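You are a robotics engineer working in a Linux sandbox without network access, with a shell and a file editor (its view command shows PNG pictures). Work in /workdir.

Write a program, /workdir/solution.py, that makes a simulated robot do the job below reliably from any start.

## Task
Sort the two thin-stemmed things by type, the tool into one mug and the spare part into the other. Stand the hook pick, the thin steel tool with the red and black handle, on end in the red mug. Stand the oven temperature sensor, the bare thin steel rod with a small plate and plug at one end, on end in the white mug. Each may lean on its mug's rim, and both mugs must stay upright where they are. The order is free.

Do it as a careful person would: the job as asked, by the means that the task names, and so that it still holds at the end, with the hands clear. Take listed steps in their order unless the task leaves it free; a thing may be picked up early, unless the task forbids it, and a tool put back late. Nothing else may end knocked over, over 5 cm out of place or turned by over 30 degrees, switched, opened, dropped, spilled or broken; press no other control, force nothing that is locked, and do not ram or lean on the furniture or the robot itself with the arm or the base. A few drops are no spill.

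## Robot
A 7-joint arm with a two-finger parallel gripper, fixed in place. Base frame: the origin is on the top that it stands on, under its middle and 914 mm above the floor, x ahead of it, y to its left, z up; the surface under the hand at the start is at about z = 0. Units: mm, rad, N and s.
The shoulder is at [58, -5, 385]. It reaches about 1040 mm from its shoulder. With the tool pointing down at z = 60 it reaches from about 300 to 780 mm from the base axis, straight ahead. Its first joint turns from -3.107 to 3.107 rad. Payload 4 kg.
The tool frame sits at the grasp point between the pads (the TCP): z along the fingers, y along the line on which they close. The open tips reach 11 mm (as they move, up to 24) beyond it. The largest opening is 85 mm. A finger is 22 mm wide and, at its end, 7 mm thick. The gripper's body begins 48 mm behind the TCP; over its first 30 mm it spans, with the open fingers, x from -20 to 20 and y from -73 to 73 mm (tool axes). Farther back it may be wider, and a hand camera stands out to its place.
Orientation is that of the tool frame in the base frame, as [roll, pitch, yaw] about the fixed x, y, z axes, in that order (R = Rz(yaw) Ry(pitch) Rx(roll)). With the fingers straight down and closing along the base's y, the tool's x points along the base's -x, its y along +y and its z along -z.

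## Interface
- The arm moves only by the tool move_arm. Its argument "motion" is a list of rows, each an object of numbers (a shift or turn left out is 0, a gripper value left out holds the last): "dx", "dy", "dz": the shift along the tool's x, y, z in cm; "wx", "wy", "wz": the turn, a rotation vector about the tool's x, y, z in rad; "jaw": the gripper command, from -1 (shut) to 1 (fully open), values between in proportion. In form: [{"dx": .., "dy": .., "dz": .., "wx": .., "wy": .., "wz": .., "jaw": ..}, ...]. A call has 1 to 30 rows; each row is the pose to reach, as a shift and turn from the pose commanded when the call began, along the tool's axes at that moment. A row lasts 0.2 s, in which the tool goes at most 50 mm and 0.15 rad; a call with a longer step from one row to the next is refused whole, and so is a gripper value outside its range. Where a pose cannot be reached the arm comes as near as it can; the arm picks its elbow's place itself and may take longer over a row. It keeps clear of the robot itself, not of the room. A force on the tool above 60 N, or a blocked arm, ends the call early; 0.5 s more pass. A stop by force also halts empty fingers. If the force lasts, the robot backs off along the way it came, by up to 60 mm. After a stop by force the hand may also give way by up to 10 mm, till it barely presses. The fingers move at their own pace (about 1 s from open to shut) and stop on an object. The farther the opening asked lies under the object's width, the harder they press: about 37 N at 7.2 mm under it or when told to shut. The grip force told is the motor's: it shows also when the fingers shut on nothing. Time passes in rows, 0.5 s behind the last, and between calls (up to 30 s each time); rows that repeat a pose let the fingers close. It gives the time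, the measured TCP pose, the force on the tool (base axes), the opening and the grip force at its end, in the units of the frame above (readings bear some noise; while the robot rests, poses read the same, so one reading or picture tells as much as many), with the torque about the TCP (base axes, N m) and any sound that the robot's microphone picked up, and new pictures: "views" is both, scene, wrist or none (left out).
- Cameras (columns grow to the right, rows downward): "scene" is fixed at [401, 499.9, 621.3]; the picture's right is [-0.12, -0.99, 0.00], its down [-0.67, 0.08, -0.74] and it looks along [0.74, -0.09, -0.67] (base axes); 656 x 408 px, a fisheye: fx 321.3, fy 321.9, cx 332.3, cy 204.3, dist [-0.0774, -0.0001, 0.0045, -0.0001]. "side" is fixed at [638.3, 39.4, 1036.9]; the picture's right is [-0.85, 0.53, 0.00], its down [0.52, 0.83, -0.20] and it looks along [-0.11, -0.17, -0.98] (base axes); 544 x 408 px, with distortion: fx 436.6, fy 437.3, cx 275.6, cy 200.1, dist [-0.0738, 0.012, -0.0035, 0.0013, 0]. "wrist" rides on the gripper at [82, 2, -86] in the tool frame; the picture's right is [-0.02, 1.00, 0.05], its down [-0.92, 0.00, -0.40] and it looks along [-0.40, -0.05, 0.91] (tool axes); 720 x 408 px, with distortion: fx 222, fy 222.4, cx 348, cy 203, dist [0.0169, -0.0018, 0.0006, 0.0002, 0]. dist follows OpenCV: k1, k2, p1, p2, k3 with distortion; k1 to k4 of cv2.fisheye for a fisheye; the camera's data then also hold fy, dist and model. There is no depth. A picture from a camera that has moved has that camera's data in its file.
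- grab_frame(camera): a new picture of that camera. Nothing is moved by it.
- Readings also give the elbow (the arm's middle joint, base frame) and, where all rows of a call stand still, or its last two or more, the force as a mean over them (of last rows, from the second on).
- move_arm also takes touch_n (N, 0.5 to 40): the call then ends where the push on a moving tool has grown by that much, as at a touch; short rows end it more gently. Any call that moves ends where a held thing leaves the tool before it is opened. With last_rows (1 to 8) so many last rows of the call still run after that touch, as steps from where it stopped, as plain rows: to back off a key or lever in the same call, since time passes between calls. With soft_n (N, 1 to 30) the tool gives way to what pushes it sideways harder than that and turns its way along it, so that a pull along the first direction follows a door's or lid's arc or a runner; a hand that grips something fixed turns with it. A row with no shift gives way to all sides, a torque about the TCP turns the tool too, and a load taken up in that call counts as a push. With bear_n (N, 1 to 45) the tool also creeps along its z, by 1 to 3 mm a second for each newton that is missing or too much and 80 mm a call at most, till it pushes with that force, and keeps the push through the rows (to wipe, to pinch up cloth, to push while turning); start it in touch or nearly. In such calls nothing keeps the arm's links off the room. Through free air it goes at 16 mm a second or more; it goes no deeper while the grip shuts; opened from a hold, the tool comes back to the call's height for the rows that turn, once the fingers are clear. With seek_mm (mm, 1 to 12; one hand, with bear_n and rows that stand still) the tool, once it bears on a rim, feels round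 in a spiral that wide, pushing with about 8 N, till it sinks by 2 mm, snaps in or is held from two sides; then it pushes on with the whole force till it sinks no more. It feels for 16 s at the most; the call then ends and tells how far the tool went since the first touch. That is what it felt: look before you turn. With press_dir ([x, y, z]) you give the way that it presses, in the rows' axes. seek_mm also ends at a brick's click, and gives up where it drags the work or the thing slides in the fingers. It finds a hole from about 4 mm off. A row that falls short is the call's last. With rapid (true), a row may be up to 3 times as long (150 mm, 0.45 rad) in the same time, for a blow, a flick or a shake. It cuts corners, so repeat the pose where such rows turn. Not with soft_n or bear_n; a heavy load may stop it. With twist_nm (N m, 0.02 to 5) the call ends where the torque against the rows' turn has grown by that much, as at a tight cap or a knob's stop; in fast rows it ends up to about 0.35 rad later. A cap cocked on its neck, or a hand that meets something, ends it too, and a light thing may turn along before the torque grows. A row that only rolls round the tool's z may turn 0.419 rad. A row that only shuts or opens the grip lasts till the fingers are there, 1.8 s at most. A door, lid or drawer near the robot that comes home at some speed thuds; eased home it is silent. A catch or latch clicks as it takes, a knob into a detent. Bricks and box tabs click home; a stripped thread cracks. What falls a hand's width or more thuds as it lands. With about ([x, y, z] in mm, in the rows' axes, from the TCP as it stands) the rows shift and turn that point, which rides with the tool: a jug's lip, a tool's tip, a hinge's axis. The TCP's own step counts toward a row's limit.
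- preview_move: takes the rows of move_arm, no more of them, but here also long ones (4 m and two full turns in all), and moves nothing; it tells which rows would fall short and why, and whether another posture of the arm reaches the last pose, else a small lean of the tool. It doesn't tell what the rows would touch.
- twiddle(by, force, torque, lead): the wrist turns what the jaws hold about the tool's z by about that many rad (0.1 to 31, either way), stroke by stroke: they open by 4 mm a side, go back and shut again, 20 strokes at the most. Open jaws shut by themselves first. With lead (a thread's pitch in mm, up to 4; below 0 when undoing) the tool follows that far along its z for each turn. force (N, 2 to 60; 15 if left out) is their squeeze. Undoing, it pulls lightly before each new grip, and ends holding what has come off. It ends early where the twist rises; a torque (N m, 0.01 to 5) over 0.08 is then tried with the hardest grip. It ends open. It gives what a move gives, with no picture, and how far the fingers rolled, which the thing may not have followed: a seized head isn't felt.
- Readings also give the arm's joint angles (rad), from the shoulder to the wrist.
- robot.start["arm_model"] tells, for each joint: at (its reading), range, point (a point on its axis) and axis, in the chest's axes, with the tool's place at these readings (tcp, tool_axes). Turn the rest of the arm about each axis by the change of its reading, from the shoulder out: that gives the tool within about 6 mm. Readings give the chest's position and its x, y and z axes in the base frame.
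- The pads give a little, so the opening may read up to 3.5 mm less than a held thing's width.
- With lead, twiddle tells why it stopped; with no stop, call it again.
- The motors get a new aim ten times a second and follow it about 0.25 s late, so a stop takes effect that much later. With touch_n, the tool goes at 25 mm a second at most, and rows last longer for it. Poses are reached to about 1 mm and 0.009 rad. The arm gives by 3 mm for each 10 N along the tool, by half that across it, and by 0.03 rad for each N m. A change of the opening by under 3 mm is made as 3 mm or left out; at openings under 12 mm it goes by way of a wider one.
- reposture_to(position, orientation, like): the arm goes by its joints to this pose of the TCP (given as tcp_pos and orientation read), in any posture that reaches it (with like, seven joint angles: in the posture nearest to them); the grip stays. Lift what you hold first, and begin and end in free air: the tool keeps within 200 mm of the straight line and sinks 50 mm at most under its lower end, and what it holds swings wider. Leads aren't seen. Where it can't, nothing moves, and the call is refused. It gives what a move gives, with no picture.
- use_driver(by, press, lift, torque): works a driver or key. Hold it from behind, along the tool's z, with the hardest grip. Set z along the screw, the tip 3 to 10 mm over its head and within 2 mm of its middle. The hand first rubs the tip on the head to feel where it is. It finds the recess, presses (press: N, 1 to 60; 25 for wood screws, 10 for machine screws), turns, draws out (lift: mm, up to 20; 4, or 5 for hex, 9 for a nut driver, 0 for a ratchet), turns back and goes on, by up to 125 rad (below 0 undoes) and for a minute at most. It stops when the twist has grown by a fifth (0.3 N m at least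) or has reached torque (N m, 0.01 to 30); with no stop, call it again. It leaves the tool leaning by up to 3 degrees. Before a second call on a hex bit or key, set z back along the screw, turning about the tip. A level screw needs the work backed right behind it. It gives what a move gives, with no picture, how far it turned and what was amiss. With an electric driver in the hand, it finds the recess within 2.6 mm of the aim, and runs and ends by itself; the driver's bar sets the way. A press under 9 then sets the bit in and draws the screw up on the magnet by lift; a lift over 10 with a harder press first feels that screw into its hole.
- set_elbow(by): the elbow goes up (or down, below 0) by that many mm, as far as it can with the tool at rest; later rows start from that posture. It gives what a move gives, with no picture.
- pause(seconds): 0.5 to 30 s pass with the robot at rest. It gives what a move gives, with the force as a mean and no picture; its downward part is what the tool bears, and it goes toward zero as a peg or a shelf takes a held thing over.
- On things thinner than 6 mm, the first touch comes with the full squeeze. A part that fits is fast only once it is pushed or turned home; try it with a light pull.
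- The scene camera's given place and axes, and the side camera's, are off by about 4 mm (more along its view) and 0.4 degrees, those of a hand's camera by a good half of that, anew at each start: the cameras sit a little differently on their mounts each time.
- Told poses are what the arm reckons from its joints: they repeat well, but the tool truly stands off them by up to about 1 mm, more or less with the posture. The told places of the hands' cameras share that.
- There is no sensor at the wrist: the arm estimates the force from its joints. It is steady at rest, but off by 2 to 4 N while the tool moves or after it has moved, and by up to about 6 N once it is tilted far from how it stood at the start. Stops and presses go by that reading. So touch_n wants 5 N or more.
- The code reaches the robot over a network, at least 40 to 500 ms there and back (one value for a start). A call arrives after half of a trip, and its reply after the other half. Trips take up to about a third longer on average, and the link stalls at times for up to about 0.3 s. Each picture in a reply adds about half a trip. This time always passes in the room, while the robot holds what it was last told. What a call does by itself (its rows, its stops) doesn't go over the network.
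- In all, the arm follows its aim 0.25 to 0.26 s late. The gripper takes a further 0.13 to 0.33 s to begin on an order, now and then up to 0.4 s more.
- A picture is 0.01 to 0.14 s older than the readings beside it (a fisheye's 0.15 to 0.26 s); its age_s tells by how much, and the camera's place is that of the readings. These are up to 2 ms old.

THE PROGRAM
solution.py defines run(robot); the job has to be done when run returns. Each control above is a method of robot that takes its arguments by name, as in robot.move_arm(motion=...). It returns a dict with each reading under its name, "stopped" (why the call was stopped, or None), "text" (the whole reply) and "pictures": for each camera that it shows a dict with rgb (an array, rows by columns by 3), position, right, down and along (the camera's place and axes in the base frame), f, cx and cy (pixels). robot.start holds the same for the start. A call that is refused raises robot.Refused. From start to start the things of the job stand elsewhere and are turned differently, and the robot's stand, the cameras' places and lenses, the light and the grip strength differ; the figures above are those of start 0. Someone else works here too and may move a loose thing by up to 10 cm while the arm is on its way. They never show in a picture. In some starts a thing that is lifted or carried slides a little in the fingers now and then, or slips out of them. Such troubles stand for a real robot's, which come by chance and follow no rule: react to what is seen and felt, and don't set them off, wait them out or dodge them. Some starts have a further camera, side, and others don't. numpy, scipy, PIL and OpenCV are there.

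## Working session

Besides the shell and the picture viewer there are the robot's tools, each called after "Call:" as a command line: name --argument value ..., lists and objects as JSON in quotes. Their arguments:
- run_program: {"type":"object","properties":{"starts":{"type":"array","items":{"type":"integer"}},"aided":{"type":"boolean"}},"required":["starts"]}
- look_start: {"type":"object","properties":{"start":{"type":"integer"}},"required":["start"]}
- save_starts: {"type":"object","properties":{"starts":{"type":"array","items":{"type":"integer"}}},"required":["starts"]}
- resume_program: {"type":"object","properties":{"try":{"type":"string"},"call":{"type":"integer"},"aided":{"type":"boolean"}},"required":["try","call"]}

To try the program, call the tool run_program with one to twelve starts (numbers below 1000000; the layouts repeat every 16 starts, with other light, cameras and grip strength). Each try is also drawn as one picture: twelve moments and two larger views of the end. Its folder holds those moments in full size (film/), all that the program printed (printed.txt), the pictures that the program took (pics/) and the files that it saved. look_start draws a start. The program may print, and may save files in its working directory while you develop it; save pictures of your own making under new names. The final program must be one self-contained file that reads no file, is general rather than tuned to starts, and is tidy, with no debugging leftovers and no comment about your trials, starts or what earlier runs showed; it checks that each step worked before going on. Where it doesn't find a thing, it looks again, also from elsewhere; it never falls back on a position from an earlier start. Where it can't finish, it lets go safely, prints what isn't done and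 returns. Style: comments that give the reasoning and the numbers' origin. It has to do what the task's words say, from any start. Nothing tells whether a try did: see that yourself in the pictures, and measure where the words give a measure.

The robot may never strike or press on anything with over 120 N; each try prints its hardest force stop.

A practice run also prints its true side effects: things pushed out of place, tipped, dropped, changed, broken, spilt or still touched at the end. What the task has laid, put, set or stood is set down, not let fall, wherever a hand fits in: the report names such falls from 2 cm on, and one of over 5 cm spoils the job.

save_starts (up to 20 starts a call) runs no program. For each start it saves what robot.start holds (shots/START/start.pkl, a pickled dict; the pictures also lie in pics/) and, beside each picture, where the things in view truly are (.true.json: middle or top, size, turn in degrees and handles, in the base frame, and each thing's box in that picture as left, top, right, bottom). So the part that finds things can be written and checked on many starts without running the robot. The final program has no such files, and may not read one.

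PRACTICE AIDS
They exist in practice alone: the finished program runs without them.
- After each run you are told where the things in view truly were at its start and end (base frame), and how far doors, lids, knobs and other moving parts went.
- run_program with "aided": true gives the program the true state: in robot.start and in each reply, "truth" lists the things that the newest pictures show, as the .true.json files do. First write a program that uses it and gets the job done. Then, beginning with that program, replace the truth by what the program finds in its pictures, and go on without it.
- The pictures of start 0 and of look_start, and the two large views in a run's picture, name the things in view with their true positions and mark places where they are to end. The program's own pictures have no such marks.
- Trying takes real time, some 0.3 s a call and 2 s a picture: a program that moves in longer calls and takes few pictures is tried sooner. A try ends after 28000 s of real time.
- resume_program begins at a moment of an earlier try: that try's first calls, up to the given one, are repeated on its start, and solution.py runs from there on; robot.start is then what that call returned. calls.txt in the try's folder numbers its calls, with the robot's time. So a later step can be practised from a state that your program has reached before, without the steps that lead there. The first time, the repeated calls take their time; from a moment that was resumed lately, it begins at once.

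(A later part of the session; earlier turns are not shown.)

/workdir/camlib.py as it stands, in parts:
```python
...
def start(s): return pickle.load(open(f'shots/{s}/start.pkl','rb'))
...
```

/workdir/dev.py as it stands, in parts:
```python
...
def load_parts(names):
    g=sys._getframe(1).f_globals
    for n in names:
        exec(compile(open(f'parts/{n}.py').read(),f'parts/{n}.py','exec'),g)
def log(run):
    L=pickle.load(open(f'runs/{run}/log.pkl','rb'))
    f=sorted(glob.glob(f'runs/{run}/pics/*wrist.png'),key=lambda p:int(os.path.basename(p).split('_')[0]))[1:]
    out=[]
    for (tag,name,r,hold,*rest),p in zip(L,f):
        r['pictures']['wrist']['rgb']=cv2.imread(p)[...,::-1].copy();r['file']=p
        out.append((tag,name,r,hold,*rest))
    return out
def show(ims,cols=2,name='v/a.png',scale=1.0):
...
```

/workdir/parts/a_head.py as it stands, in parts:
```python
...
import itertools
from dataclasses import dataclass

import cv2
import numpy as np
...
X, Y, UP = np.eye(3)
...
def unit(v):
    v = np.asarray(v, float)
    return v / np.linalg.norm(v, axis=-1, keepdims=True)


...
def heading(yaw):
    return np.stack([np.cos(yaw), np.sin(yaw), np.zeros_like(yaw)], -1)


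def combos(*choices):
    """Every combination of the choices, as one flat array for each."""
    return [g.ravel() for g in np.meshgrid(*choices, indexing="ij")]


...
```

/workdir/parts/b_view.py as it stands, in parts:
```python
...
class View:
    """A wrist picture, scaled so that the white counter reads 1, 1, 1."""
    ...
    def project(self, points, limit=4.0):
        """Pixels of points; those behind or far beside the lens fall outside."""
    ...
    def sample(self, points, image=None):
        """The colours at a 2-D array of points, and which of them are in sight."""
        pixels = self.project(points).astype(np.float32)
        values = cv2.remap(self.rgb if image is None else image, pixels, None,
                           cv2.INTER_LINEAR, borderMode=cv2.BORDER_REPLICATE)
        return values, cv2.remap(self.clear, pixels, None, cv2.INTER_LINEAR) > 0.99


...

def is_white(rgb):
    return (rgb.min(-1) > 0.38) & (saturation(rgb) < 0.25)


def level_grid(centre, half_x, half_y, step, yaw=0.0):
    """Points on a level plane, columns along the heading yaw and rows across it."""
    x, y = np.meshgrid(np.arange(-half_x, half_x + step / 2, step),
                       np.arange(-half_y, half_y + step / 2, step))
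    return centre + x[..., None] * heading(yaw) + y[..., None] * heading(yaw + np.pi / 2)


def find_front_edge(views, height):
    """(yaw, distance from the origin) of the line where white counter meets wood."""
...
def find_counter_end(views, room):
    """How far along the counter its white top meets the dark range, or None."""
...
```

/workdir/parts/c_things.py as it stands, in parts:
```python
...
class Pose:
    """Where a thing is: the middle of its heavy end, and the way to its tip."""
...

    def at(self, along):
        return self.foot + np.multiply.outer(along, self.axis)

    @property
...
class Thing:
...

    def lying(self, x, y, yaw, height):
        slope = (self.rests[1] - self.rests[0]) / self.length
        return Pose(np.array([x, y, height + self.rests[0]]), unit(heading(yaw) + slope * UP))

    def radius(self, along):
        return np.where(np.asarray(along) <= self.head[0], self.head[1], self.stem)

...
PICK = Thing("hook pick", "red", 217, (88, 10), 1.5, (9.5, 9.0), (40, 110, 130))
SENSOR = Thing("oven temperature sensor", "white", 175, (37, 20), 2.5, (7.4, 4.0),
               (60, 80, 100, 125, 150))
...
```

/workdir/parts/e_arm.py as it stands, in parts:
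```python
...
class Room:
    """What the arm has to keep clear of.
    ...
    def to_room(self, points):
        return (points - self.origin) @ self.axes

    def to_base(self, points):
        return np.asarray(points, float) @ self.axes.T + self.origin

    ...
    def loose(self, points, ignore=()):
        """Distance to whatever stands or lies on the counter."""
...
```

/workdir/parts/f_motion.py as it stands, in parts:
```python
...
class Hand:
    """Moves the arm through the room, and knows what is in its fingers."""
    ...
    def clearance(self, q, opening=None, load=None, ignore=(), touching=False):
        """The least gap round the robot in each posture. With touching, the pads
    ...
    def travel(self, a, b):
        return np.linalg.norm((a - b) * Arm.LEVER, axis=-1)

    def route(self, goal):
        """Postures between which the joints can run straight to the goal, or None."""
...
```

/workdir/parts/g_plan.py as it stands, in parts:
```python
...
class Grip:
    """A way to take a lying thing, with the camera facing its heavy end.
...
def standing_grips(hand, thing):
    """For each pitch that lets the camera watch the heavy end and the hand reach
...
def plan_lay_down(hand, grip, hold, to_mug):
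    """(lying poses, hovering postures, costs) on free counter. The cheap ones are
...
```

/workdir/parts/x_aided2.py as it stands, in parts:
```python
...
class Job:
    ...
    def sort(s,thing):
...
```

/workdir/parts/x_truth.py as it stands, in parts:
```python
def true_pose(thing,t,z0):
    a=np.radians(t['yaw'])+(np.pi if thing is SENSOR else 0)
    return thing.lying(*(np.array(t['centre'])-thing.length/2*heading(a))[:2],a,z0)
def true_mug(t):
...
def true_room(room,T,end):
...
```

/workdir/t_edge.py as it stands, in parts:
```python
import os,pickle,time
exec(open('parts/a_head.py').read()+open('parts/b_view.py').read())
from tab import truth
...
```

View /workdir/v/a.png

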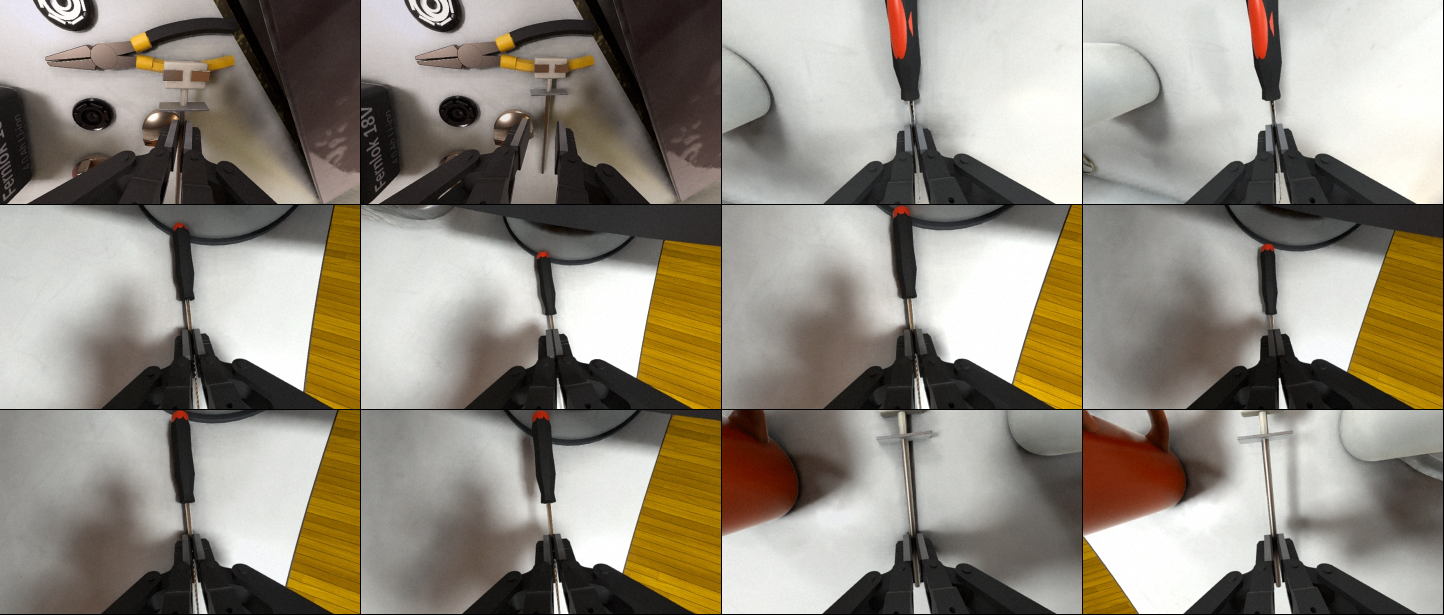

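```bash
cd /workdir && cat >> dev.py <<'EOF'
class FakeRobot:
    class Refused(Exception): pass
    def __init__(s,n): s.start=pickle.load(open(f'shots/{n}/start.pkl','rb'))
def truth_upto(L,k):
    T={}
    for e in L[:k+1]:
        for t in e[2].get('truth',[]):
            if 'size' not in t: continue
            key=t['name']
            if key in('mug','range knob','knob bezel'):
                old=[k for k in T if k[0]==key];d=[np.linalg.norm(np.subtract(T[k]['centre'],t['centre'])) for k in old]
                key=(key,len(old)) if len(old)<2 and min(d,default=99)>30 else old[int(np.argmin(d))]
            T[key]=t
    return T
EOF
cat > t_lay.py <<'EOF'
from dev import *
load_parts(['a_head','b_view','c_things','e_arm','f_motion','g_plan','x_truth'])
np.set_printoptions(precision=1,suppress=True,linewidth=200)
for n,g in [(13,(60,0,-16)),(7,(60,-15,0))]:
    L=log(f'007_start{n}');k=[i for i,e in enumerate(L) if e[0]=='lift'][0]
    views=[View(e[2]) for e in L[:k] if e[0]=='survey']
    hand=Hand(FakeRobot(n));room=hand.room=Room(*find_front_edge(views,0));T=truth_upto(L,k)
    true_room(room,list(T.values()),find_counter_end(views,room));hand.reading=L[k][2]
    print({k if isinstance(k,str) else k[0]+str(k[1]):(room.to_room(np.array(t['centre'])).round().tolist(),t['size']) for k,t in T.items()})
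    grip=Grip(SENSOR,g[0],*np.radians(g[1:]));hold=Pose(*L[k][3]);hand.load=(SENSOR,hold)
    to_mug=standing_grips(hand,SENSOR);print(np.degrees(list(to_mug)))
    poses,q,c=plan_lay_down(hand,grip,hold,to_mug);print(len(q),np.sort(c)[[0,1,5,20,100]],hand.posture)
    c=c.copy()
    for _ in range(4):
        b=c.argmin();t=time.time();p=hand.route(q[b]);print(c[b],room.to_room(poses[b].at(np.array([0,175]))).ravel(),q[b],p and len(p),time.time()-t,hand.clearance(np.array([hand.posture,q[b]]),load=hand.load))
        c[hand.travel(q,q[b])<400]=np.inf
EOF
python3 t_lay.py
```

```text
{'hook pick': ([628.0, -343.0, 10.0], [217.0, 21.0, 22.0]), 'mug0': ([444.0, -165.0, 48.0], [116.0, 78.0, 95.0]), 'oven temperature sensor': ([818.0, -393.0, 44.0], [175.0, 40.0, 14.0]), 'mug1': ([421.0, -296.0, 48.0], [116.0, 78.0, 95.0]), 'impact driver': ([650.0, -78.0, 141.0], [115.0, 71.0, 201.0]), 'battery pack': ([653.0, -75.0, 20.0], [112.0, 74.0, 40.0]), 'range knob0': ([674.0, -181.0, 14.0], [49.0, 49.0, 28.0]), 'knob bezel0': ([736.0, -131.0, 4.0], [39.0, 39.0, 8.0]), 'range knob1': ([774.0, -197.0, 14.0], [49.0, 49.0, 28.0]), 'pliers': ([824.0, -135.0, 7.0], [176.0, 38.0, 16.0]), 'knob bezel1': ([803.0, -60.0, 4.0], [39.0, 39.0, 8.0])}
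[ 8. 15. 22. 30. 38.]
163 [ 3560.3  3768.7  3871.8  4497.4 10773.2] [-0.1  1.5  1.1  0.5 -1.2  1.1  2. ]
3560.265985410771 [ 458.2 -479.3    7.4  321.7 -369.8    4. ] [ 0.2  1.4  1.3  1.8 -1.2  1.   0.8] 7 0.6771576404571533 [12.4 11.6]
3768.743998877358 [ 304.  -280.8    7.4  312.7 -106.1    4. ] [ 0.5  1.1  1.   2.2 -1.1  0.8 -0.3] 10 1.211751937866211 [12.4 18.3]
3793.4054751564768 [ 849.3 -303.     7.4  683.3 -358.5    4. ] [ 0.2  1.5  1.2  0.6 -1.   1.2  0.8] 2 0.0046045780181884766 [12.4 22.3]
4148.791784445218 [ 849.3 -303.     7.4  683.3 -358.5    4. ] [ 0.   1.4  0.4  0.6 -0.2  1.   0.5] 5 0.3294219970703125 [12.4 22.3]
{'hook pick': ([550.0, -350.0, 10.0], [217.0, 21.0, 22.0]), 'mug0': ([367.0, -119.0, 47.0], [116.0, 78.0, 95.0]), 'oven temperature sensor': ([748.0, -330.0, 45.0], [175.0, 40.0, 14.0]), 'mug1': ([354.0, -311.0, 47.0], [116.0, 78.0, 95.0]), 'impact driver': ([517.0, -71.0, 140.0], [115.0, 71.0, 201.0]), 'battery pack': ([521.0, -68.0, 20.0], [112.0, 74.0, 40.0]), 'range knob0': ([615.0, -149.0, 14.0], [48.0, 48.0, 29.0]), 'knob bezel0': ([698.0, -55.0, 4.0], [40.0, 40.0, 8.0]), 'knob bezel1': ([627.0, -103.0, 4.0], [40.0, 40.0, 8.0]), 'range knob1': ([697.0, -194.0, 14.0], [48.0, 48.0, 29.0]), 'pliers': ([770.0, -147.0, 6.0], [183.0, 40.0, 17.0])}
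[15. 22. 30. 38.]
344 [ 3713.1  5177.5 11461.  12189.5 12998.5] [-0.7  1.4  1.1  1.1 -1.3  1.1 -2.5]
3713.137766517585 [ 689.2 -376.5    7.4  595.1 -229.     4. ] [-1.1  1.5  1.2  0.5 -1.3  1.7 -0.4] 6 7.520123481750488 [-32.9  10.1]
5177.519369116024 [ 689.2 -376.5    7.4  595.1 -229.     4. ] [-1.1  1.5  1.2  0.5  1.8 -1.7  2.8] None 19.033478021621704 [-32.9  10.2]
10664.421663348681 [ 490.6 -273.2    7.4  332.5 -198.3    4. ] [-0.7  1.1  0.9  1.7 -0.9  1.1  0.7] 4 0.8148720264434814 [-32.9  17.1]
11438.961952045274 [ 687.2 -293.8    7.4  634.7 -460.7    4. ] [-0.8  1.5  1.2  0.9 -1.   1.3  1.9] 6 1.0841407775878906 [-32.9  26.8]
```

```bash
cd /workdir && cat > t_s.py <<'EOF'
from dev import *
ims=[]
for run,idx in [('007_start7',['close','hover']),('007_start14',['close','hover'])]:
    L=log(run)
    for tag in idx:
        t,n,r,h=[e for e in L if e[0]==tag][0 if run[-1]=='7' else 1];ims.append(r['pictures']['wrist']['rgb'])
show(ims,2,scale=.8)
EOF
python3 t_s.py; cat > t_lay2.py <<'EOF'
from dev import *
load_parts(['a_head','b_view','c_things','e_arm','f_motion','g_plan','x_truth'])
np.set_printoptions(precision=1,suppress=True,linewidth=200)
for n,g in [(13,(60,0,-16))]:
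    L=log(f'007_start{n}');k=[i for i,e in enumerate(L) if e[0]=='lift'][0]
    views=[View(e[2]) for e in L[:k] if e[0]=='survey']
    hand=Hand(FakeRobot(n));room=hand.room=Room(*find_front_edge(views,0));T=truth_upto(L,k)
    true_room(room,list(T.values()),find_counter_end(views,room));hand.reading=L[k][2]
    grip=Grip(SENSOR,g[0],*np.radians(g[1:]));hold=Pose(*L[k][3]);hand.load=(SENSOR,hold)
    to_mug=standing_grips(hand,SENSOR)
    for _ in range(8):
        poses,q,c=plan_lay_down(hand,grip,hold,to_mug);print(len(q),np.isnan(c).sum(),np.sort(c)[[0,1,5,20,-1]])
    p=true_pose(SENSOR,truth_upto(L,k+2)[SENSOR.name],room.height);print(room.loose(p.at(np.linspace(0,175,12))),room.to_room(p.at(np.array([0,175]))))
EOF
python3 t_lay2.py; grep -n "" runs/007_start13/calls.txt | sed -n '38,46p' | cut -c1-200
```

```text
163 0 [ 3560.3  3768.7  3871.8  4497.4 16327.2]
106 0 [ 3357.4  3388.6  3956.3  8937.5 14415.5]
149 0 [ 3479.5  3512.7  3839.1  4793.  15474.4]
144 0 [ 3603.1  3605.3  3884.5  4484.5 14204.9]
115 0 [ 3231.4  3355.6  3875.9  5574.9 14670.3]
121 0 [ 3588.8  3672.1  4087.9  5094.  14517.5]
110 0 [ 3537.9  3846.1  4137.2  5506.  14805.3]
146 0 [ 3269.7  3270.1  3478.1  3923.5 14991.7]
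[-4.  -4.   7.1  5.7  1.7 -2.5 -4.   1.7 16.7 32.5 48.3 64.2] [[ 849.1 -153.1    7.4]
 [ 729.9 -281.2    4. ]]
38:38 87.3 s move_arm
39:39 88.6 s move_arm
40:40 89.7 s move_arm
41:41 91.9 s move_arm
42:42 96.6 s reposture_to
43:43 97.7 s move_arm
44:44 101.0 s move_arm
45:45 102.7 s reposture_to
46:46 104.0 s reposture_to
```

View /workdir/v/a.png

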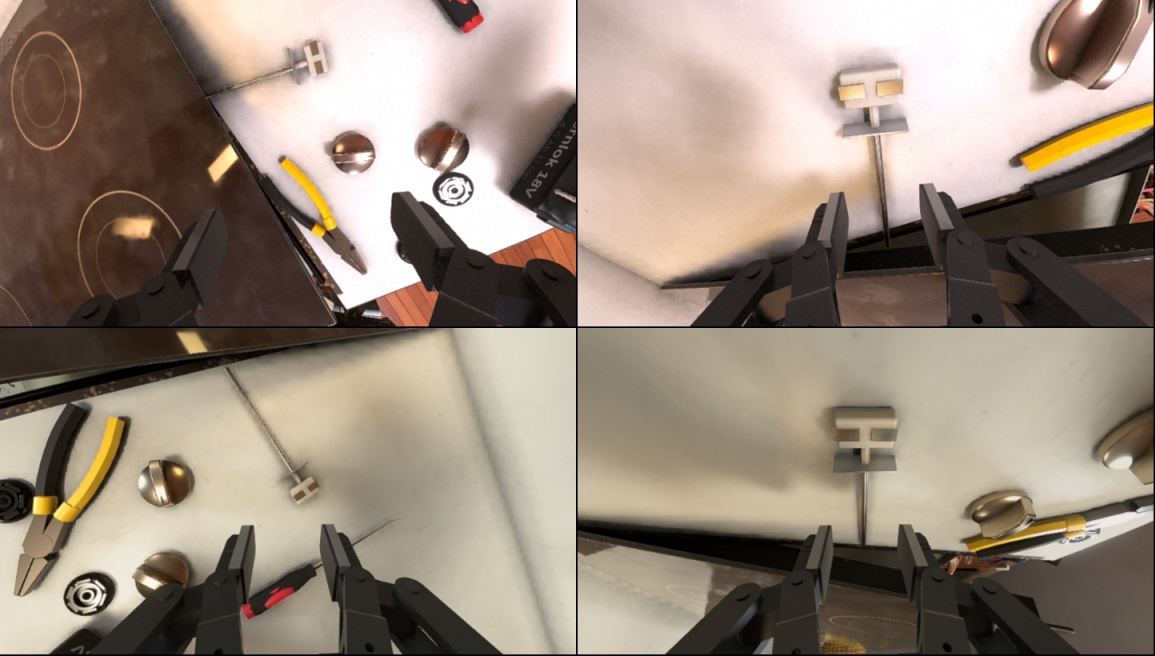

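```bash
cd /workdir && cat > t_s.py <<'EOF'
from dev import *
load_parts(['a_head','b_view','c_things','e_arm'])
L=log('007_start13');k=[i for i,e in enumerate(L) if e[0]=='close'][0]
print(list(truth_upto(L,k-1)))
ims=[]
for n in [13,7,9,5]:
    L=log(f'007_start{n}')
    ims+=[e[2]['pictures']['wrist']['rgb'] for e in L if e[0]=='survey'][:4]
show(ims,4,scale=.5)
L=log('007_start7');views=[View(e[2]) for e in L if e[0]=='survey'][:4];room=Room(*find_front_edge(views,0))
for e in L:
    if e[0] in('laid','setback'):
        for t in e[2]['truth']:
            if t['name']==SENSOR.name: print(e[0],room.to_room(np.array(t['centre'])).round(),round(t['yaw']-np.degrees(room.yaw)))
EOF
python3 t_s.py
```

```text
['hook pick', ('mug', 0), 'oven temperature sensor', ('mug', 1), 'impact driver', 'battery pack', ('range knob', 0), ('knob bezel', 0)]
laid [ 660. -375.   -1.] 69
setback [ 675. -380.   -1.] 74
laid [ 674. -375.   -1.] 66
laid [ 675. -353.   -1.] 49
setback [ 674. -354.   -1.] 49
laid [ 477. -287.   -1.] -87
```

View /workdir/v/a.png

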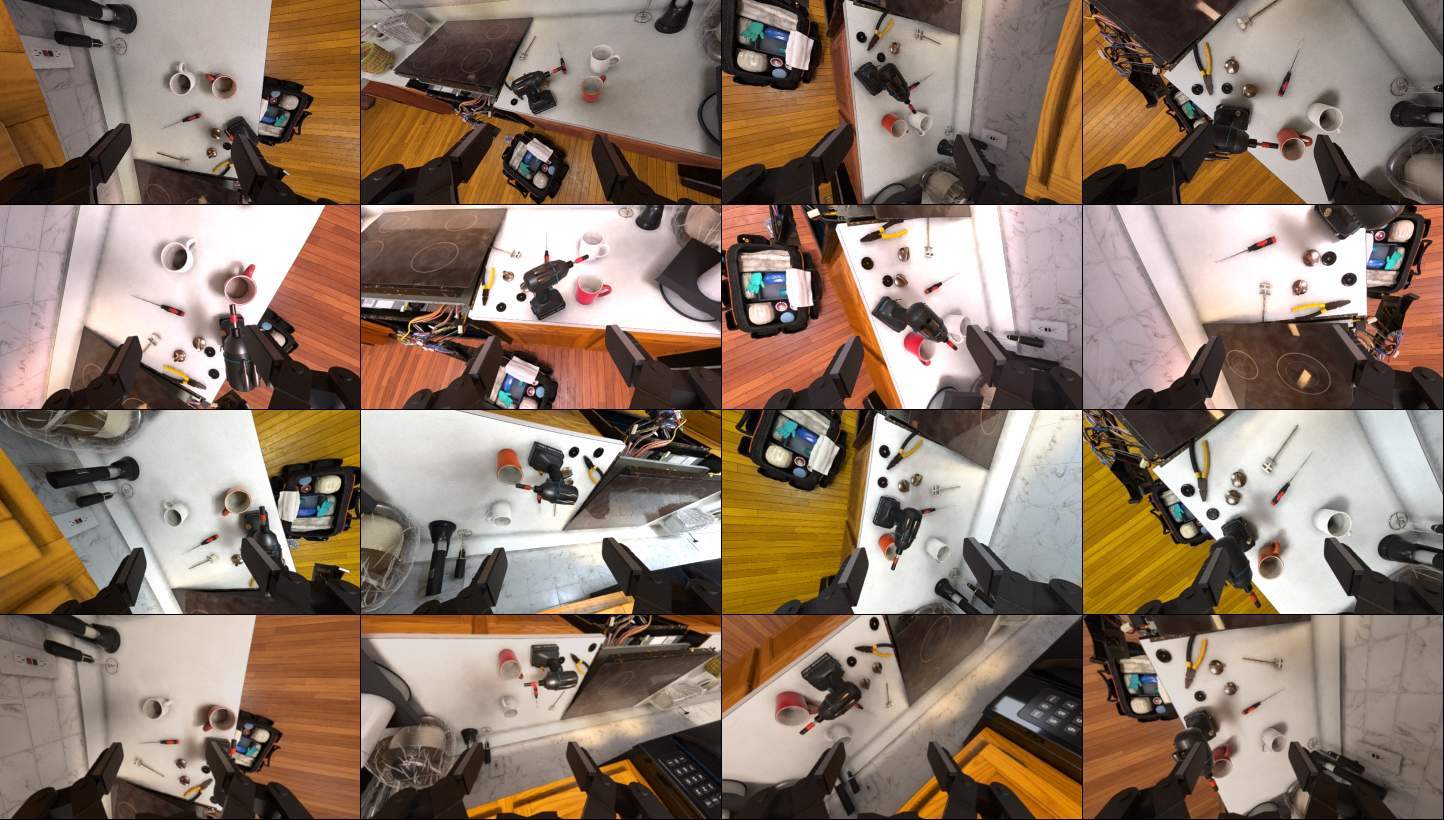

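```bash
cd /workdir && cat >> dev.py <<'EOF'
RUNS=['006_start0','006_start6','006_start12']+[f'007_start{n}' for n in [1,2,3,4,5,7,8,9,10,11,13,14]]
def z0_of(L): return [t for e in L for t in e[2]['truth'] if t['name']=='mug'][0]['foot_top_z'][0]
EOF
cat > t_avg.py <<'EOF'
from dev import *
load_parts(['a_head','b_view','c_things','e_arm','x_truth'])
P={}
for run in RUNS:
    L=log(run);z0=z0_of(L)
    for tag,n,r,h in L:
        if tag not in('survey','close','hover'): continue
        for th in (SENSOR,PICK):
            t=[t for t in r['truth'] if t['name']==th.name]
            if not t or t[0]['centre'][2]>z0+20 or (tag!='survey' and n!=th.name): continue
            p=true_pose(th,t[0],z0);v=View(r)
            s,w=np.meshgrid(np.arange(-20,240,.5),np.arange(-30,30.1,.5))
            side=unit(np.cross(p.at(100)-v.eye,p.axis))
            rgb,seen=v.sample(p.at(s)+w[...,None]*side)
            if tag=='hover' or seen.mean()>.95: P.setdefault((th.name,tag),[]).append(np.where(seen[...,None],rgb/np.median(rgb[seen],0),np.nan))
ims=[]
for tag in('survey','close','hover'):
    A=P[(SENSOR.name,tag)];print(len(A))
    ims+=[np.nan_to_num(np.nanmean(A,0))[:,:440]]+[np.nan_to_num(a)[:,:440] for a in A[::len(A)//7][:7]]
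ims=[ims[j*8+i] for i in range(8) for j in range(3)]
ims+=[np.nan_to_num(np.nanmean(P[(PICK.name,tag)],0))[:,30:490] for tag in('survey','close','hover')]
show(ims,3)
EOF
python3 t_avg.py 2>/dev/null
```

```text
79
41
45
```

View /workdir/v/a.png

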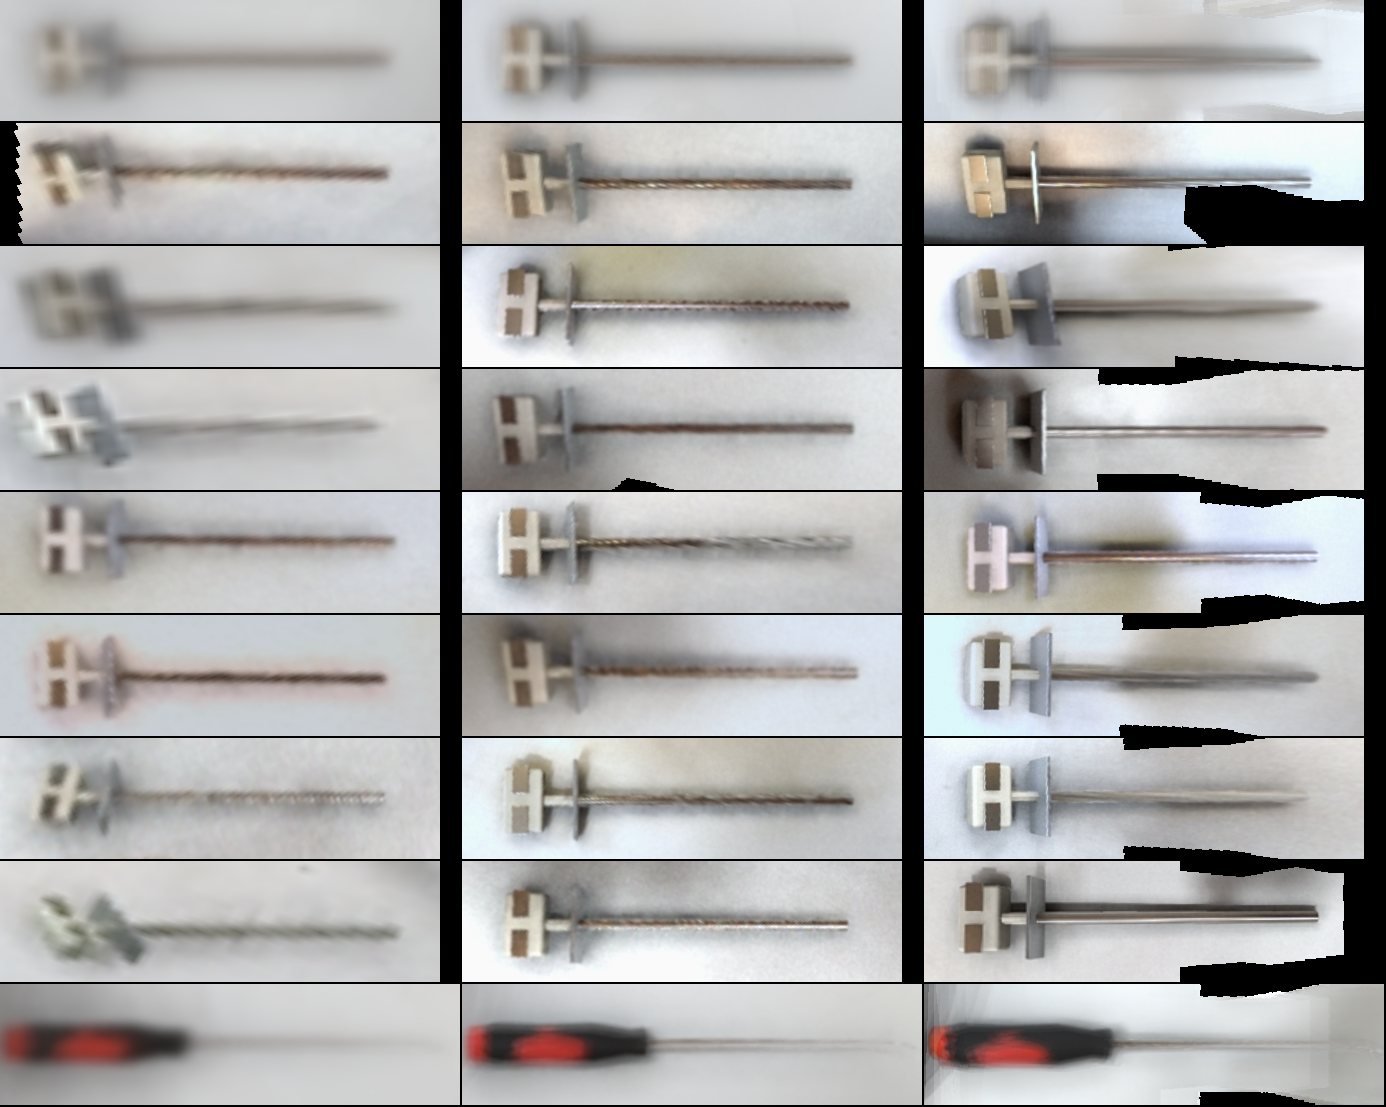

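```bash
cd /workdir && python3 - <<'EOF'
s=open('parts/c_things.py').read()
s=s.replace('''    def at(self, along):
        return self.foot + np.multiply.outer(along, self.axis)
''','''    def at(self, along):
        return self.foot + np.multiply.outer(along, self.axis)
''')
s=s.replace('''    def lying(self, x, y, yaw, height):
        slope = (self.rests[1] - self.rests[0]) / self.length
        return Pose(np.array([x, y, height + self.rests[0]]), unit(heading(yaw) + slope * UP))
''','''    def lying(self, x, y, yaw, height):
        """Its pose on the counter with its middle at x, y, for one place or many."""
        axis = unit(heading(yaw) + (self.rests[1] - self.rests[0]) / self.length * UP)
        middle = np.stack([x, y, np.full_like(x, height + np.mean(self.rests))], -1)
        return Pose(middle - self.length / 2 * axis, axis)
''')
open('parts/c_things.py','w').write(s)
s=open('parts/x_truth.py').read()
s=s.replace("return thing.lying(*(np.array(t['centre'])-thing.length/2*heading(a))[:2],a,z0)","return thing.lying(*np.array(t['centre'],float)[:2],a,z0)")
open('parts/x_truth.py','w').write(s)
EOF
cat > parts/d_find.py <<'EOF'
# ------------------------------------------------------------ finding things

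class Cues:
    """What a view shows near a point, in terms that hardly depend on the light:
    edges and their direction (as a doubled angle), paleness and redness."""

    def __init__(self, view, near):
        self.view = view
        rgb = cv2.GaussianBlur(view.rgb, (0, 0), 0.7)
        pale = np.log(rgb.min(2) + 0.15)
        gy, gx = np.gradient(np.log(rgb[..., 1:].mean(2) + 0.15))
        one_mm = view.focal[0] / np.linalg.norm(near - view.eye)
        edges = cv2.GaussianBlur(np.dstack([gy * gy - gx * gx, -2 * gx * gy, gx * gx + gy * gy]),
                                 (0, 0), max(one_mm, 0.8))
        # A step of 3 % a pixel counts half: above the grain, below the pick's shaft.
        self.image = np.dstack([edges / (edges[..., 2:] + 0.03 ** 2), pale, redness(rgb)])

    def likeness(self, thing, pose, hidden=None):
        """How much the heavy end and the stem look the part, about 0 to 1, in each pose."""
        side = unit(np.cross(pose.foot - self.view.eye, pose.axis))
        ends = self.view.project(pose.at(np.array([40, 100])), limit=np.inf)
        angle = 2 * np.arctan2(*(ends[1] - ends[0]).T[::-1])

        def probe(along, across):
            along, across = combos(along, np.r_[across, np.negative(across)])
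            points = pose.at(along) + np.multiply.outer(across, side)
            values, seen = self.view.sample(points, self.image)
            if hidden:
                seen &= ~hidden(points)
            mean = np.einsum("mnc,mn->cn", values, seen) / np.maximum(seen.sum(0), len(along) / 3)
            return SimpleNamespace(lengthwise=mean[0] * np.cos(angle) + mean[1] * np.sin(angle),
                                   busy=mean[2], pale=mean[3], red=mean[4])

        if thing is PICK:  # a dark handle with a narrow neck and a red cap
            body, neck, stem = np.arange(6, 60, 10), (78, 85), np.arange(95, 180, 12)
            dark = (probe(body, 13).pale - probe(body, (2, 7)).pale
                    + probe(neck, 10).pale - probe(neck, 4.5).pale
                    + probe((-4, 92), 5).pale - probe((3, 85), 3).pale) / 3
            head = 0.6 * dark + 0.3 * probe(5, 3).red - 0.5 * probe(np.arange(64, 88, 8), 2).red
        else:  # the plug, its two contacts and the plate have edges across the rod
            stem = np.linspace(48, 171, 11)
            head = (0.4 * probe((3, 9, 15), 15.5).lengthwise
                    - probe((3, 11, 19, 34, 37), (7, 12)).lengthwise
                    - 0.3 * probe((-13, 51), 12).busy - 0.3 * probe((8, 22, 36), 29).busy
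                    - np.maximum(-0.7 - probe((10, 20, 28), (0, 12)).pale, 0))
        return head, (probe(stem, (0.3 * thing.stem, thing.stem)).lengthwise
                      - 0.7 * probe(stem, 14).busy
                      - 0.25 * probe(thing.length + np.array([6, 14, 24]), 1).lengthwise)


def climb(score, seeds, spread):
    """The best score near the seeds, and where: each tries random steps that get
    shorter, and the worse seeds drop out."""
    random = np.random.default_rng(0)
    seeds = np.atleast_2d(seeds)
    for size in 0.72 ** np.arange(8):
        steps = random.normal(0, size, (len(seeds), max(200 // len(seeds), 12), len(spread)))
        steps[:, 0] = 0
        tries = seeds[:, None] + steps * spread
        scores = score(*tries.reshape(-1, len(spread)).T).reshape(len(seeds), -1)
        kept = np.argsort(-scores.max(1))[:len(seeds) // 3 + 1]
        seeds = tries[kept, scores.argmax(1)[kept]]
    return scores.max(), seeds[0]


def both(head, stem):
    """One score from two, in which the weaker part counts most."""
    return 0.2 * (head + stem) + 0.6 * np.minimum(head, stem)


def find_lying(views, thing, room, near=None):
    """The thing's pose on the counter, or None. With near, the search keeps to
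    where it may have been pushed from that pose."""
    if near is None:
        grid = level_grid(room.to_base((room.end / 2 + 50, -300, 7)), room.end / 2 - 50, 290, 3, room.yaw)
    else:
        grid = level_grid(near.at(thing.length / 2), 120, 120, 3, room.yaw)
    cues = [Cues(view, grid.mean((0, 1))) for view in views]

    # Seeds are places where something narrow of that length marks the plain top.
    pad = int(thing.length / 6)
    wide = level_grid(grid.mean((0, 1)), *(1.5 * (np.array(grid.shape[1::-1]) - 1) + 3 * pad), 3, room.yaw)
    values, seen = map(np.array, zip(*(c.view.sample(wide, c.image) for c in cues)))
    marked = (np.maximum(values[..., 2], values[..., 3] < -0.9) * seen).sum(0) / np.maximum(seen.sum(0), 1)
    offsets, yaws, votes = level_grid(0, 3 * pad, 3 * pad, 3, room.yaw), np.radians(np.arange(0, 360, 4)), []
    for yaw in yaws:
        along, across = offsets @ heading(yaw), np.abs(offsets @ heading(yaw + np.pi / 2))
        beside = np.abs(across - thing.radius(along + thing.length / 2) - 13)
        on, off = ((np.abs(along) < thing.length / 2) * np.maximum(3.5 - d, 0) for d in (across, beside))
        votes.append(cv2.filter2D(marked, -1, on / on.sum() - off / off.sum())[pad:-pad, pad:-pad])
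    votes = np.array(votes)
    peaks = np.argwhere(votes == ndimage.maximum_filter(votes, 5))
    turn, row, column = peaks[np.argsort(-votes[tuple(peaks.T)])[:150]].T

    def score(x, y, yaw):
        pose = thing.lying(x, y, yaw, room.height)
        each = np.sort([both(*c.likeness(thing, pose)) for c in cues], 0)
        return each[-2:].mean(0)  # it may be hidden in the other views

    best, place = climb(score, np.c_[grid[row, column, :2], yaws[turn]], (4, 4, 0.04))
    return best, thing.lying(*place, room.height)


EOF
python3 - <<'EOF'
s=open('parts/a_head.py').read()
s=s.replace("from dataclasses import dataclass\n","from dataclasses import dataclass\nfrom types import SimpleNamespace\n")
open('parts/a_head.py','w').write(s)
s=open('parts/b_view.py').read()
s=s.replace('''def is_white(rgb):''','''def redness(rgb):
    """1 for red, 0 for grey, yellow and brass."""
    return np.clip(4 * (rgb[..., 0] - rgb[..., 1]) / (rgb[..., 0] + 0.1) - 1, 0, 1)


def is_white(rgb):''')
open('parts/b_view.py','w').write(s)
EOF
cat > t_find.py <<'EOF'
from dev import *
load_parts(['a_head','b_view','c_things','d_find','e_arm','x_truth'])
cv2.setNumThreads(1)
from multiprocessing import Pool
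def one(run):
    L=log(run);z0=z0_of(L);out=[];views=[];room=None;last={}
    for k,(tag,n,r,h) in enumerate(L):
        jobs=[]
        if tag=='survey':
            views.append(View(r))
            if L[k+1][0]!='survey':
                room=Room(*find_front_edge(views,z0));room.origin[2]=z0;room.end=find_counter_end(views,room)
                jobs=[(views,th,False) for th in(SENSOR,PICK)];views=[]
        elif tag in('close','hover','laid'):
            jobs=[([View(r)],SENSOR if n==SENSOR.name else PICK,True)]
        for vs,th,near in jobs:
            t=truth_upto(L,k)[th.name];p=true_pose(th,t,z0);t0=time.time()
            sc,f=find_lying(vs,th,room,Pose(p.foot+(30,-40,0),p.axis) if near else None)
            d=f.at(125)-p.at(125);d0=f.at(20)-p.at(20);c=np.cross(UP,p.axis)
            out.append((run,k,tag if t['centre'][2]<z0+25 else 'absent',th.name[:4],sc,d@p.axis,d@c,d0@c,time.time()-t0,f))
    return out
if __name__=='__main__':
    R=sum(Pool().map(one,RUNS),[]);pickle.dump(R,open('find.pkl','wb'))
    for key in sorted({r[2:4] for r in R}):
        A=np.array([r[4:9] for r in R if r[2:4]==key]);ok=np.abs(A[:,1:4]).max(1)<8
        print(key,len(A),'bad',(~ok).sum(),'score',np.percentile(A[:,0],[0,10,50,100]).round(2),*(('mean',A[ok,1:4].mean(0).round(1),'sd',A[ok,1:4].std(0).round(1),'max',np.abs(A[ok,1:4]).max(0).round(1)) if ok.any() else ()),'t',A[:,4].mean().round(1))
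    for r in R:
        if r[2]!='absent' and max(map(abs,r[5:8]))>=8: print(r[:4],np.round(r[4:8],2))
EOF
nproc; export OMP_NUM_THREADS=1 OPENBLAS_NUM_THREADS=1; time python3 t_find.py
```

```text
2
('absent', 'oven') 4 bad 4 score [0.08 0.1  0.13 0.14] t 0.9
('close', 'hook') 19 bad 0 score [0.65 0.75 0.82 0.89] mean [-0.9  0.1 -1. ] sd [2.1 1.9 2.5] max [5.5 3.6 5.2] t 0.3
('close', 'oven') 45 bad 5 score [0.14 0.4  0.65 0.8 ] mean [0.7 0.4 0.4] sd [3.1 2.2 1.7] max [7.5 6.4 4.7] t 0.2
('hover', 'hook') 19 bad 4 score [0.5  0.53 0.63 0.83] mean [ 1.1  0.  -0.2] sd [2.7 1.6 1.9] max [6.  3.2 3.4] t 0.3
('hover', 'oven') 45 bad 8 score [0.15 0.34 0.67 0.9 ] mean [ 2.4  0.1 -0.2] sd [3.5 2.  1.4] max [7.4 4.4 3.3] t 0.3
('laid', 'oven') 16 bad 6 score [0.11 0.36 0.6  0.78] mean [ 3.8  0.4 -0.1] sd [2.8 1.  1.6] max [7.8 1.8 3.5] t 0.2
('survey', 'hook') 34 bad 0 score [0.4  0.53 0.63 0.84] mean [-0.1  0.6 -0. ] sd [2.1 2.6 2.2] max [6.6 7.  7.8] t 1.0
('survey', 'oven') 30 bad 4 score [0.16 0.22 0.35 0.54] mean [-0.5  1.2  1.2] sd [2.5 3.3 2.2] max [7.5 7.6 6.6] t 1.0
('006_start0', 4, 'hover', 'oven') [0.36 0.3  1.53 8.3 ]
('006_start0', 8, 'survey', 'oven') [   0.22 -214.09  -19.05   -1.79]
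('006_start0', 16, 'close', 'oven') [ 0.55 10.    3.29 -0.01]
('006_start0', 17, 'hover', 'oven') [ 0.33 13.54  1.52 -0.84]
('006_start6', 29, 'hover', 'hook') [0.54 9.5  2.18 2.72]
('007_start1', 10, 'laid', 'oven') [ 0.4  15.56 -0.28 -0.81]
('007_start1', 32, 'hover', 'oven') [ 1.8000e-01 -1.7010e+01 -2.0101e+02 -9.6370e+01]
('007_start1', 42, 'hover', 'oven') [ 0.3  16.02  0.75 -0.63]
('007_start2', 5, 'hover', 'oven') [ 0.64 11.06 -3.33 -0.94]
('007_start2', 10, 'laid', 'oven') [ 0.41 15.   -2.39 -3.13]
('007_start3', 12, 'hover', 'oven') [ 0.43  8.17  0.36 -1.18]
('007_start3', 23, 'hover', 'hook') [ 0.54 12.66 -1.53 -4.81]
('007_start4', 3, 'survey', 'oven') [ 0.2  12.93  5.13  4.7 ]
('007_start4', 14, 'close', 'oven') [ 0.19  5.12  3.63 17.05]
('007_start5', 3, 'survey', 'oven') [1.6000e-01 1.3374e+02 3.4961e+02 4.0832e+02]
('007_start7', 11, 'close', 'oven') [ 0.69  8.21 -0.36  0.14]
('007_start7', 51, 'laid', 'oven') [ 0.31 14.26  1.21  0.75]
('007_start8', 5, 'hover', 'oven') [ 0.52  9.56 -6.36 -1.53]
('007_start8', 10, 'laid', 'oven') [ 0.61 11.26  1.75  0.3 ]
('007_start9', 4, 'close', 'oven') [ 0.63 10.13 -1.61 -2.84]
('007_start10', 30, 'hover', 'hook') [ 0.67 36.57  0.87 -0.51]
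('007_start11', 17, 'laid', 'oven') [ 0.78  8.11  0.01 -0.31]
('007_start13', 10, 'laid', 'oven') [  0.11  -1.07  22.38 -10.71]
('007_start13', 11, 'close', 'oven') [  0.14  70.07 -74.57 -45.26]
('007_start13', 12, 'hover', 'oven') [  0.15 -99.43   1.08 -98.32]
('007_start13', 23, 'hover', 'hook') [ 0.51 15.84 -2.23 -0.27]
('007_start14', 3, 'survey', 'oven') [ 0.3  -0.49  9.73  3.51]
real	1m13.684s
user	2m9.282s
sys	0m3.450s
```

```bash
cd /workdir && cat > t_avg2.py <<'EOF'
from dev import *
load_parts(['a_head','b_view','c_things','e_arm','x_truth'])
P={};raw=[]
for run in RUNS:
    L=log(run);z0=z0_of(L)
    for tag,n,r,h in L:
        if tag not in('near','hover','shut'): continue
        th=SENSOR if n==SENSOR.name else PICK
        t=[t for t in r['truth'] if t['name']==th.name]
        if not t: continue
        p=true_pose(th,t[0],z0);v=View(r)
        s,w=np.meshgrid(np.arange(-10,55 if th is SENSOR else 100,.2),np.arange(-25,25.1,.2))
        for hh in ([7,5,3,-7] if th is SENSOR else [0]):
            rgb,seen=v.sample(p.at(s)+w[...,None]*unit(np.cross(UP if th is SENSOR else v.eye-p.foot,p.axis))+hh*UP)
            g=np.hypot(*np.gradient(cv2.GaussianBlur(np.log(rgb.min(2)+.15),(0,0),1)));g=g/(g+.02)
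            P.setdefault((th.name,hh),[]).append(np.where(seen,g,np.nan))
ims=[]
for k,A in P.items():
    a=np.nan_to_num(np.nanmean(A,0));a=np.dstack([(a-a.min())/np.ptp(a)*1.25]*3);a[:8,::50]=(1,0,0);a[25::50,:8]=(1,0,0);ims.append(a)
show([np.hstack(ims[:4]),ims[4]],1)
ims=[]
for run,k in [('007_start2','shut'),('007_start3','shut'),('007_start9','over'),('007_start5','over'),('007_start13','over'),('007_start14','over')]:
    L=log(run);ims+=[e[2]['pictures']['wrist']['rgb'][:330,240:470] for e in L if e[0]==k][-2:]
show(ims,6,'v/b.png')
EOF
python3 t_avg2.py 2>/dev/null
```

```text
(no output)
```

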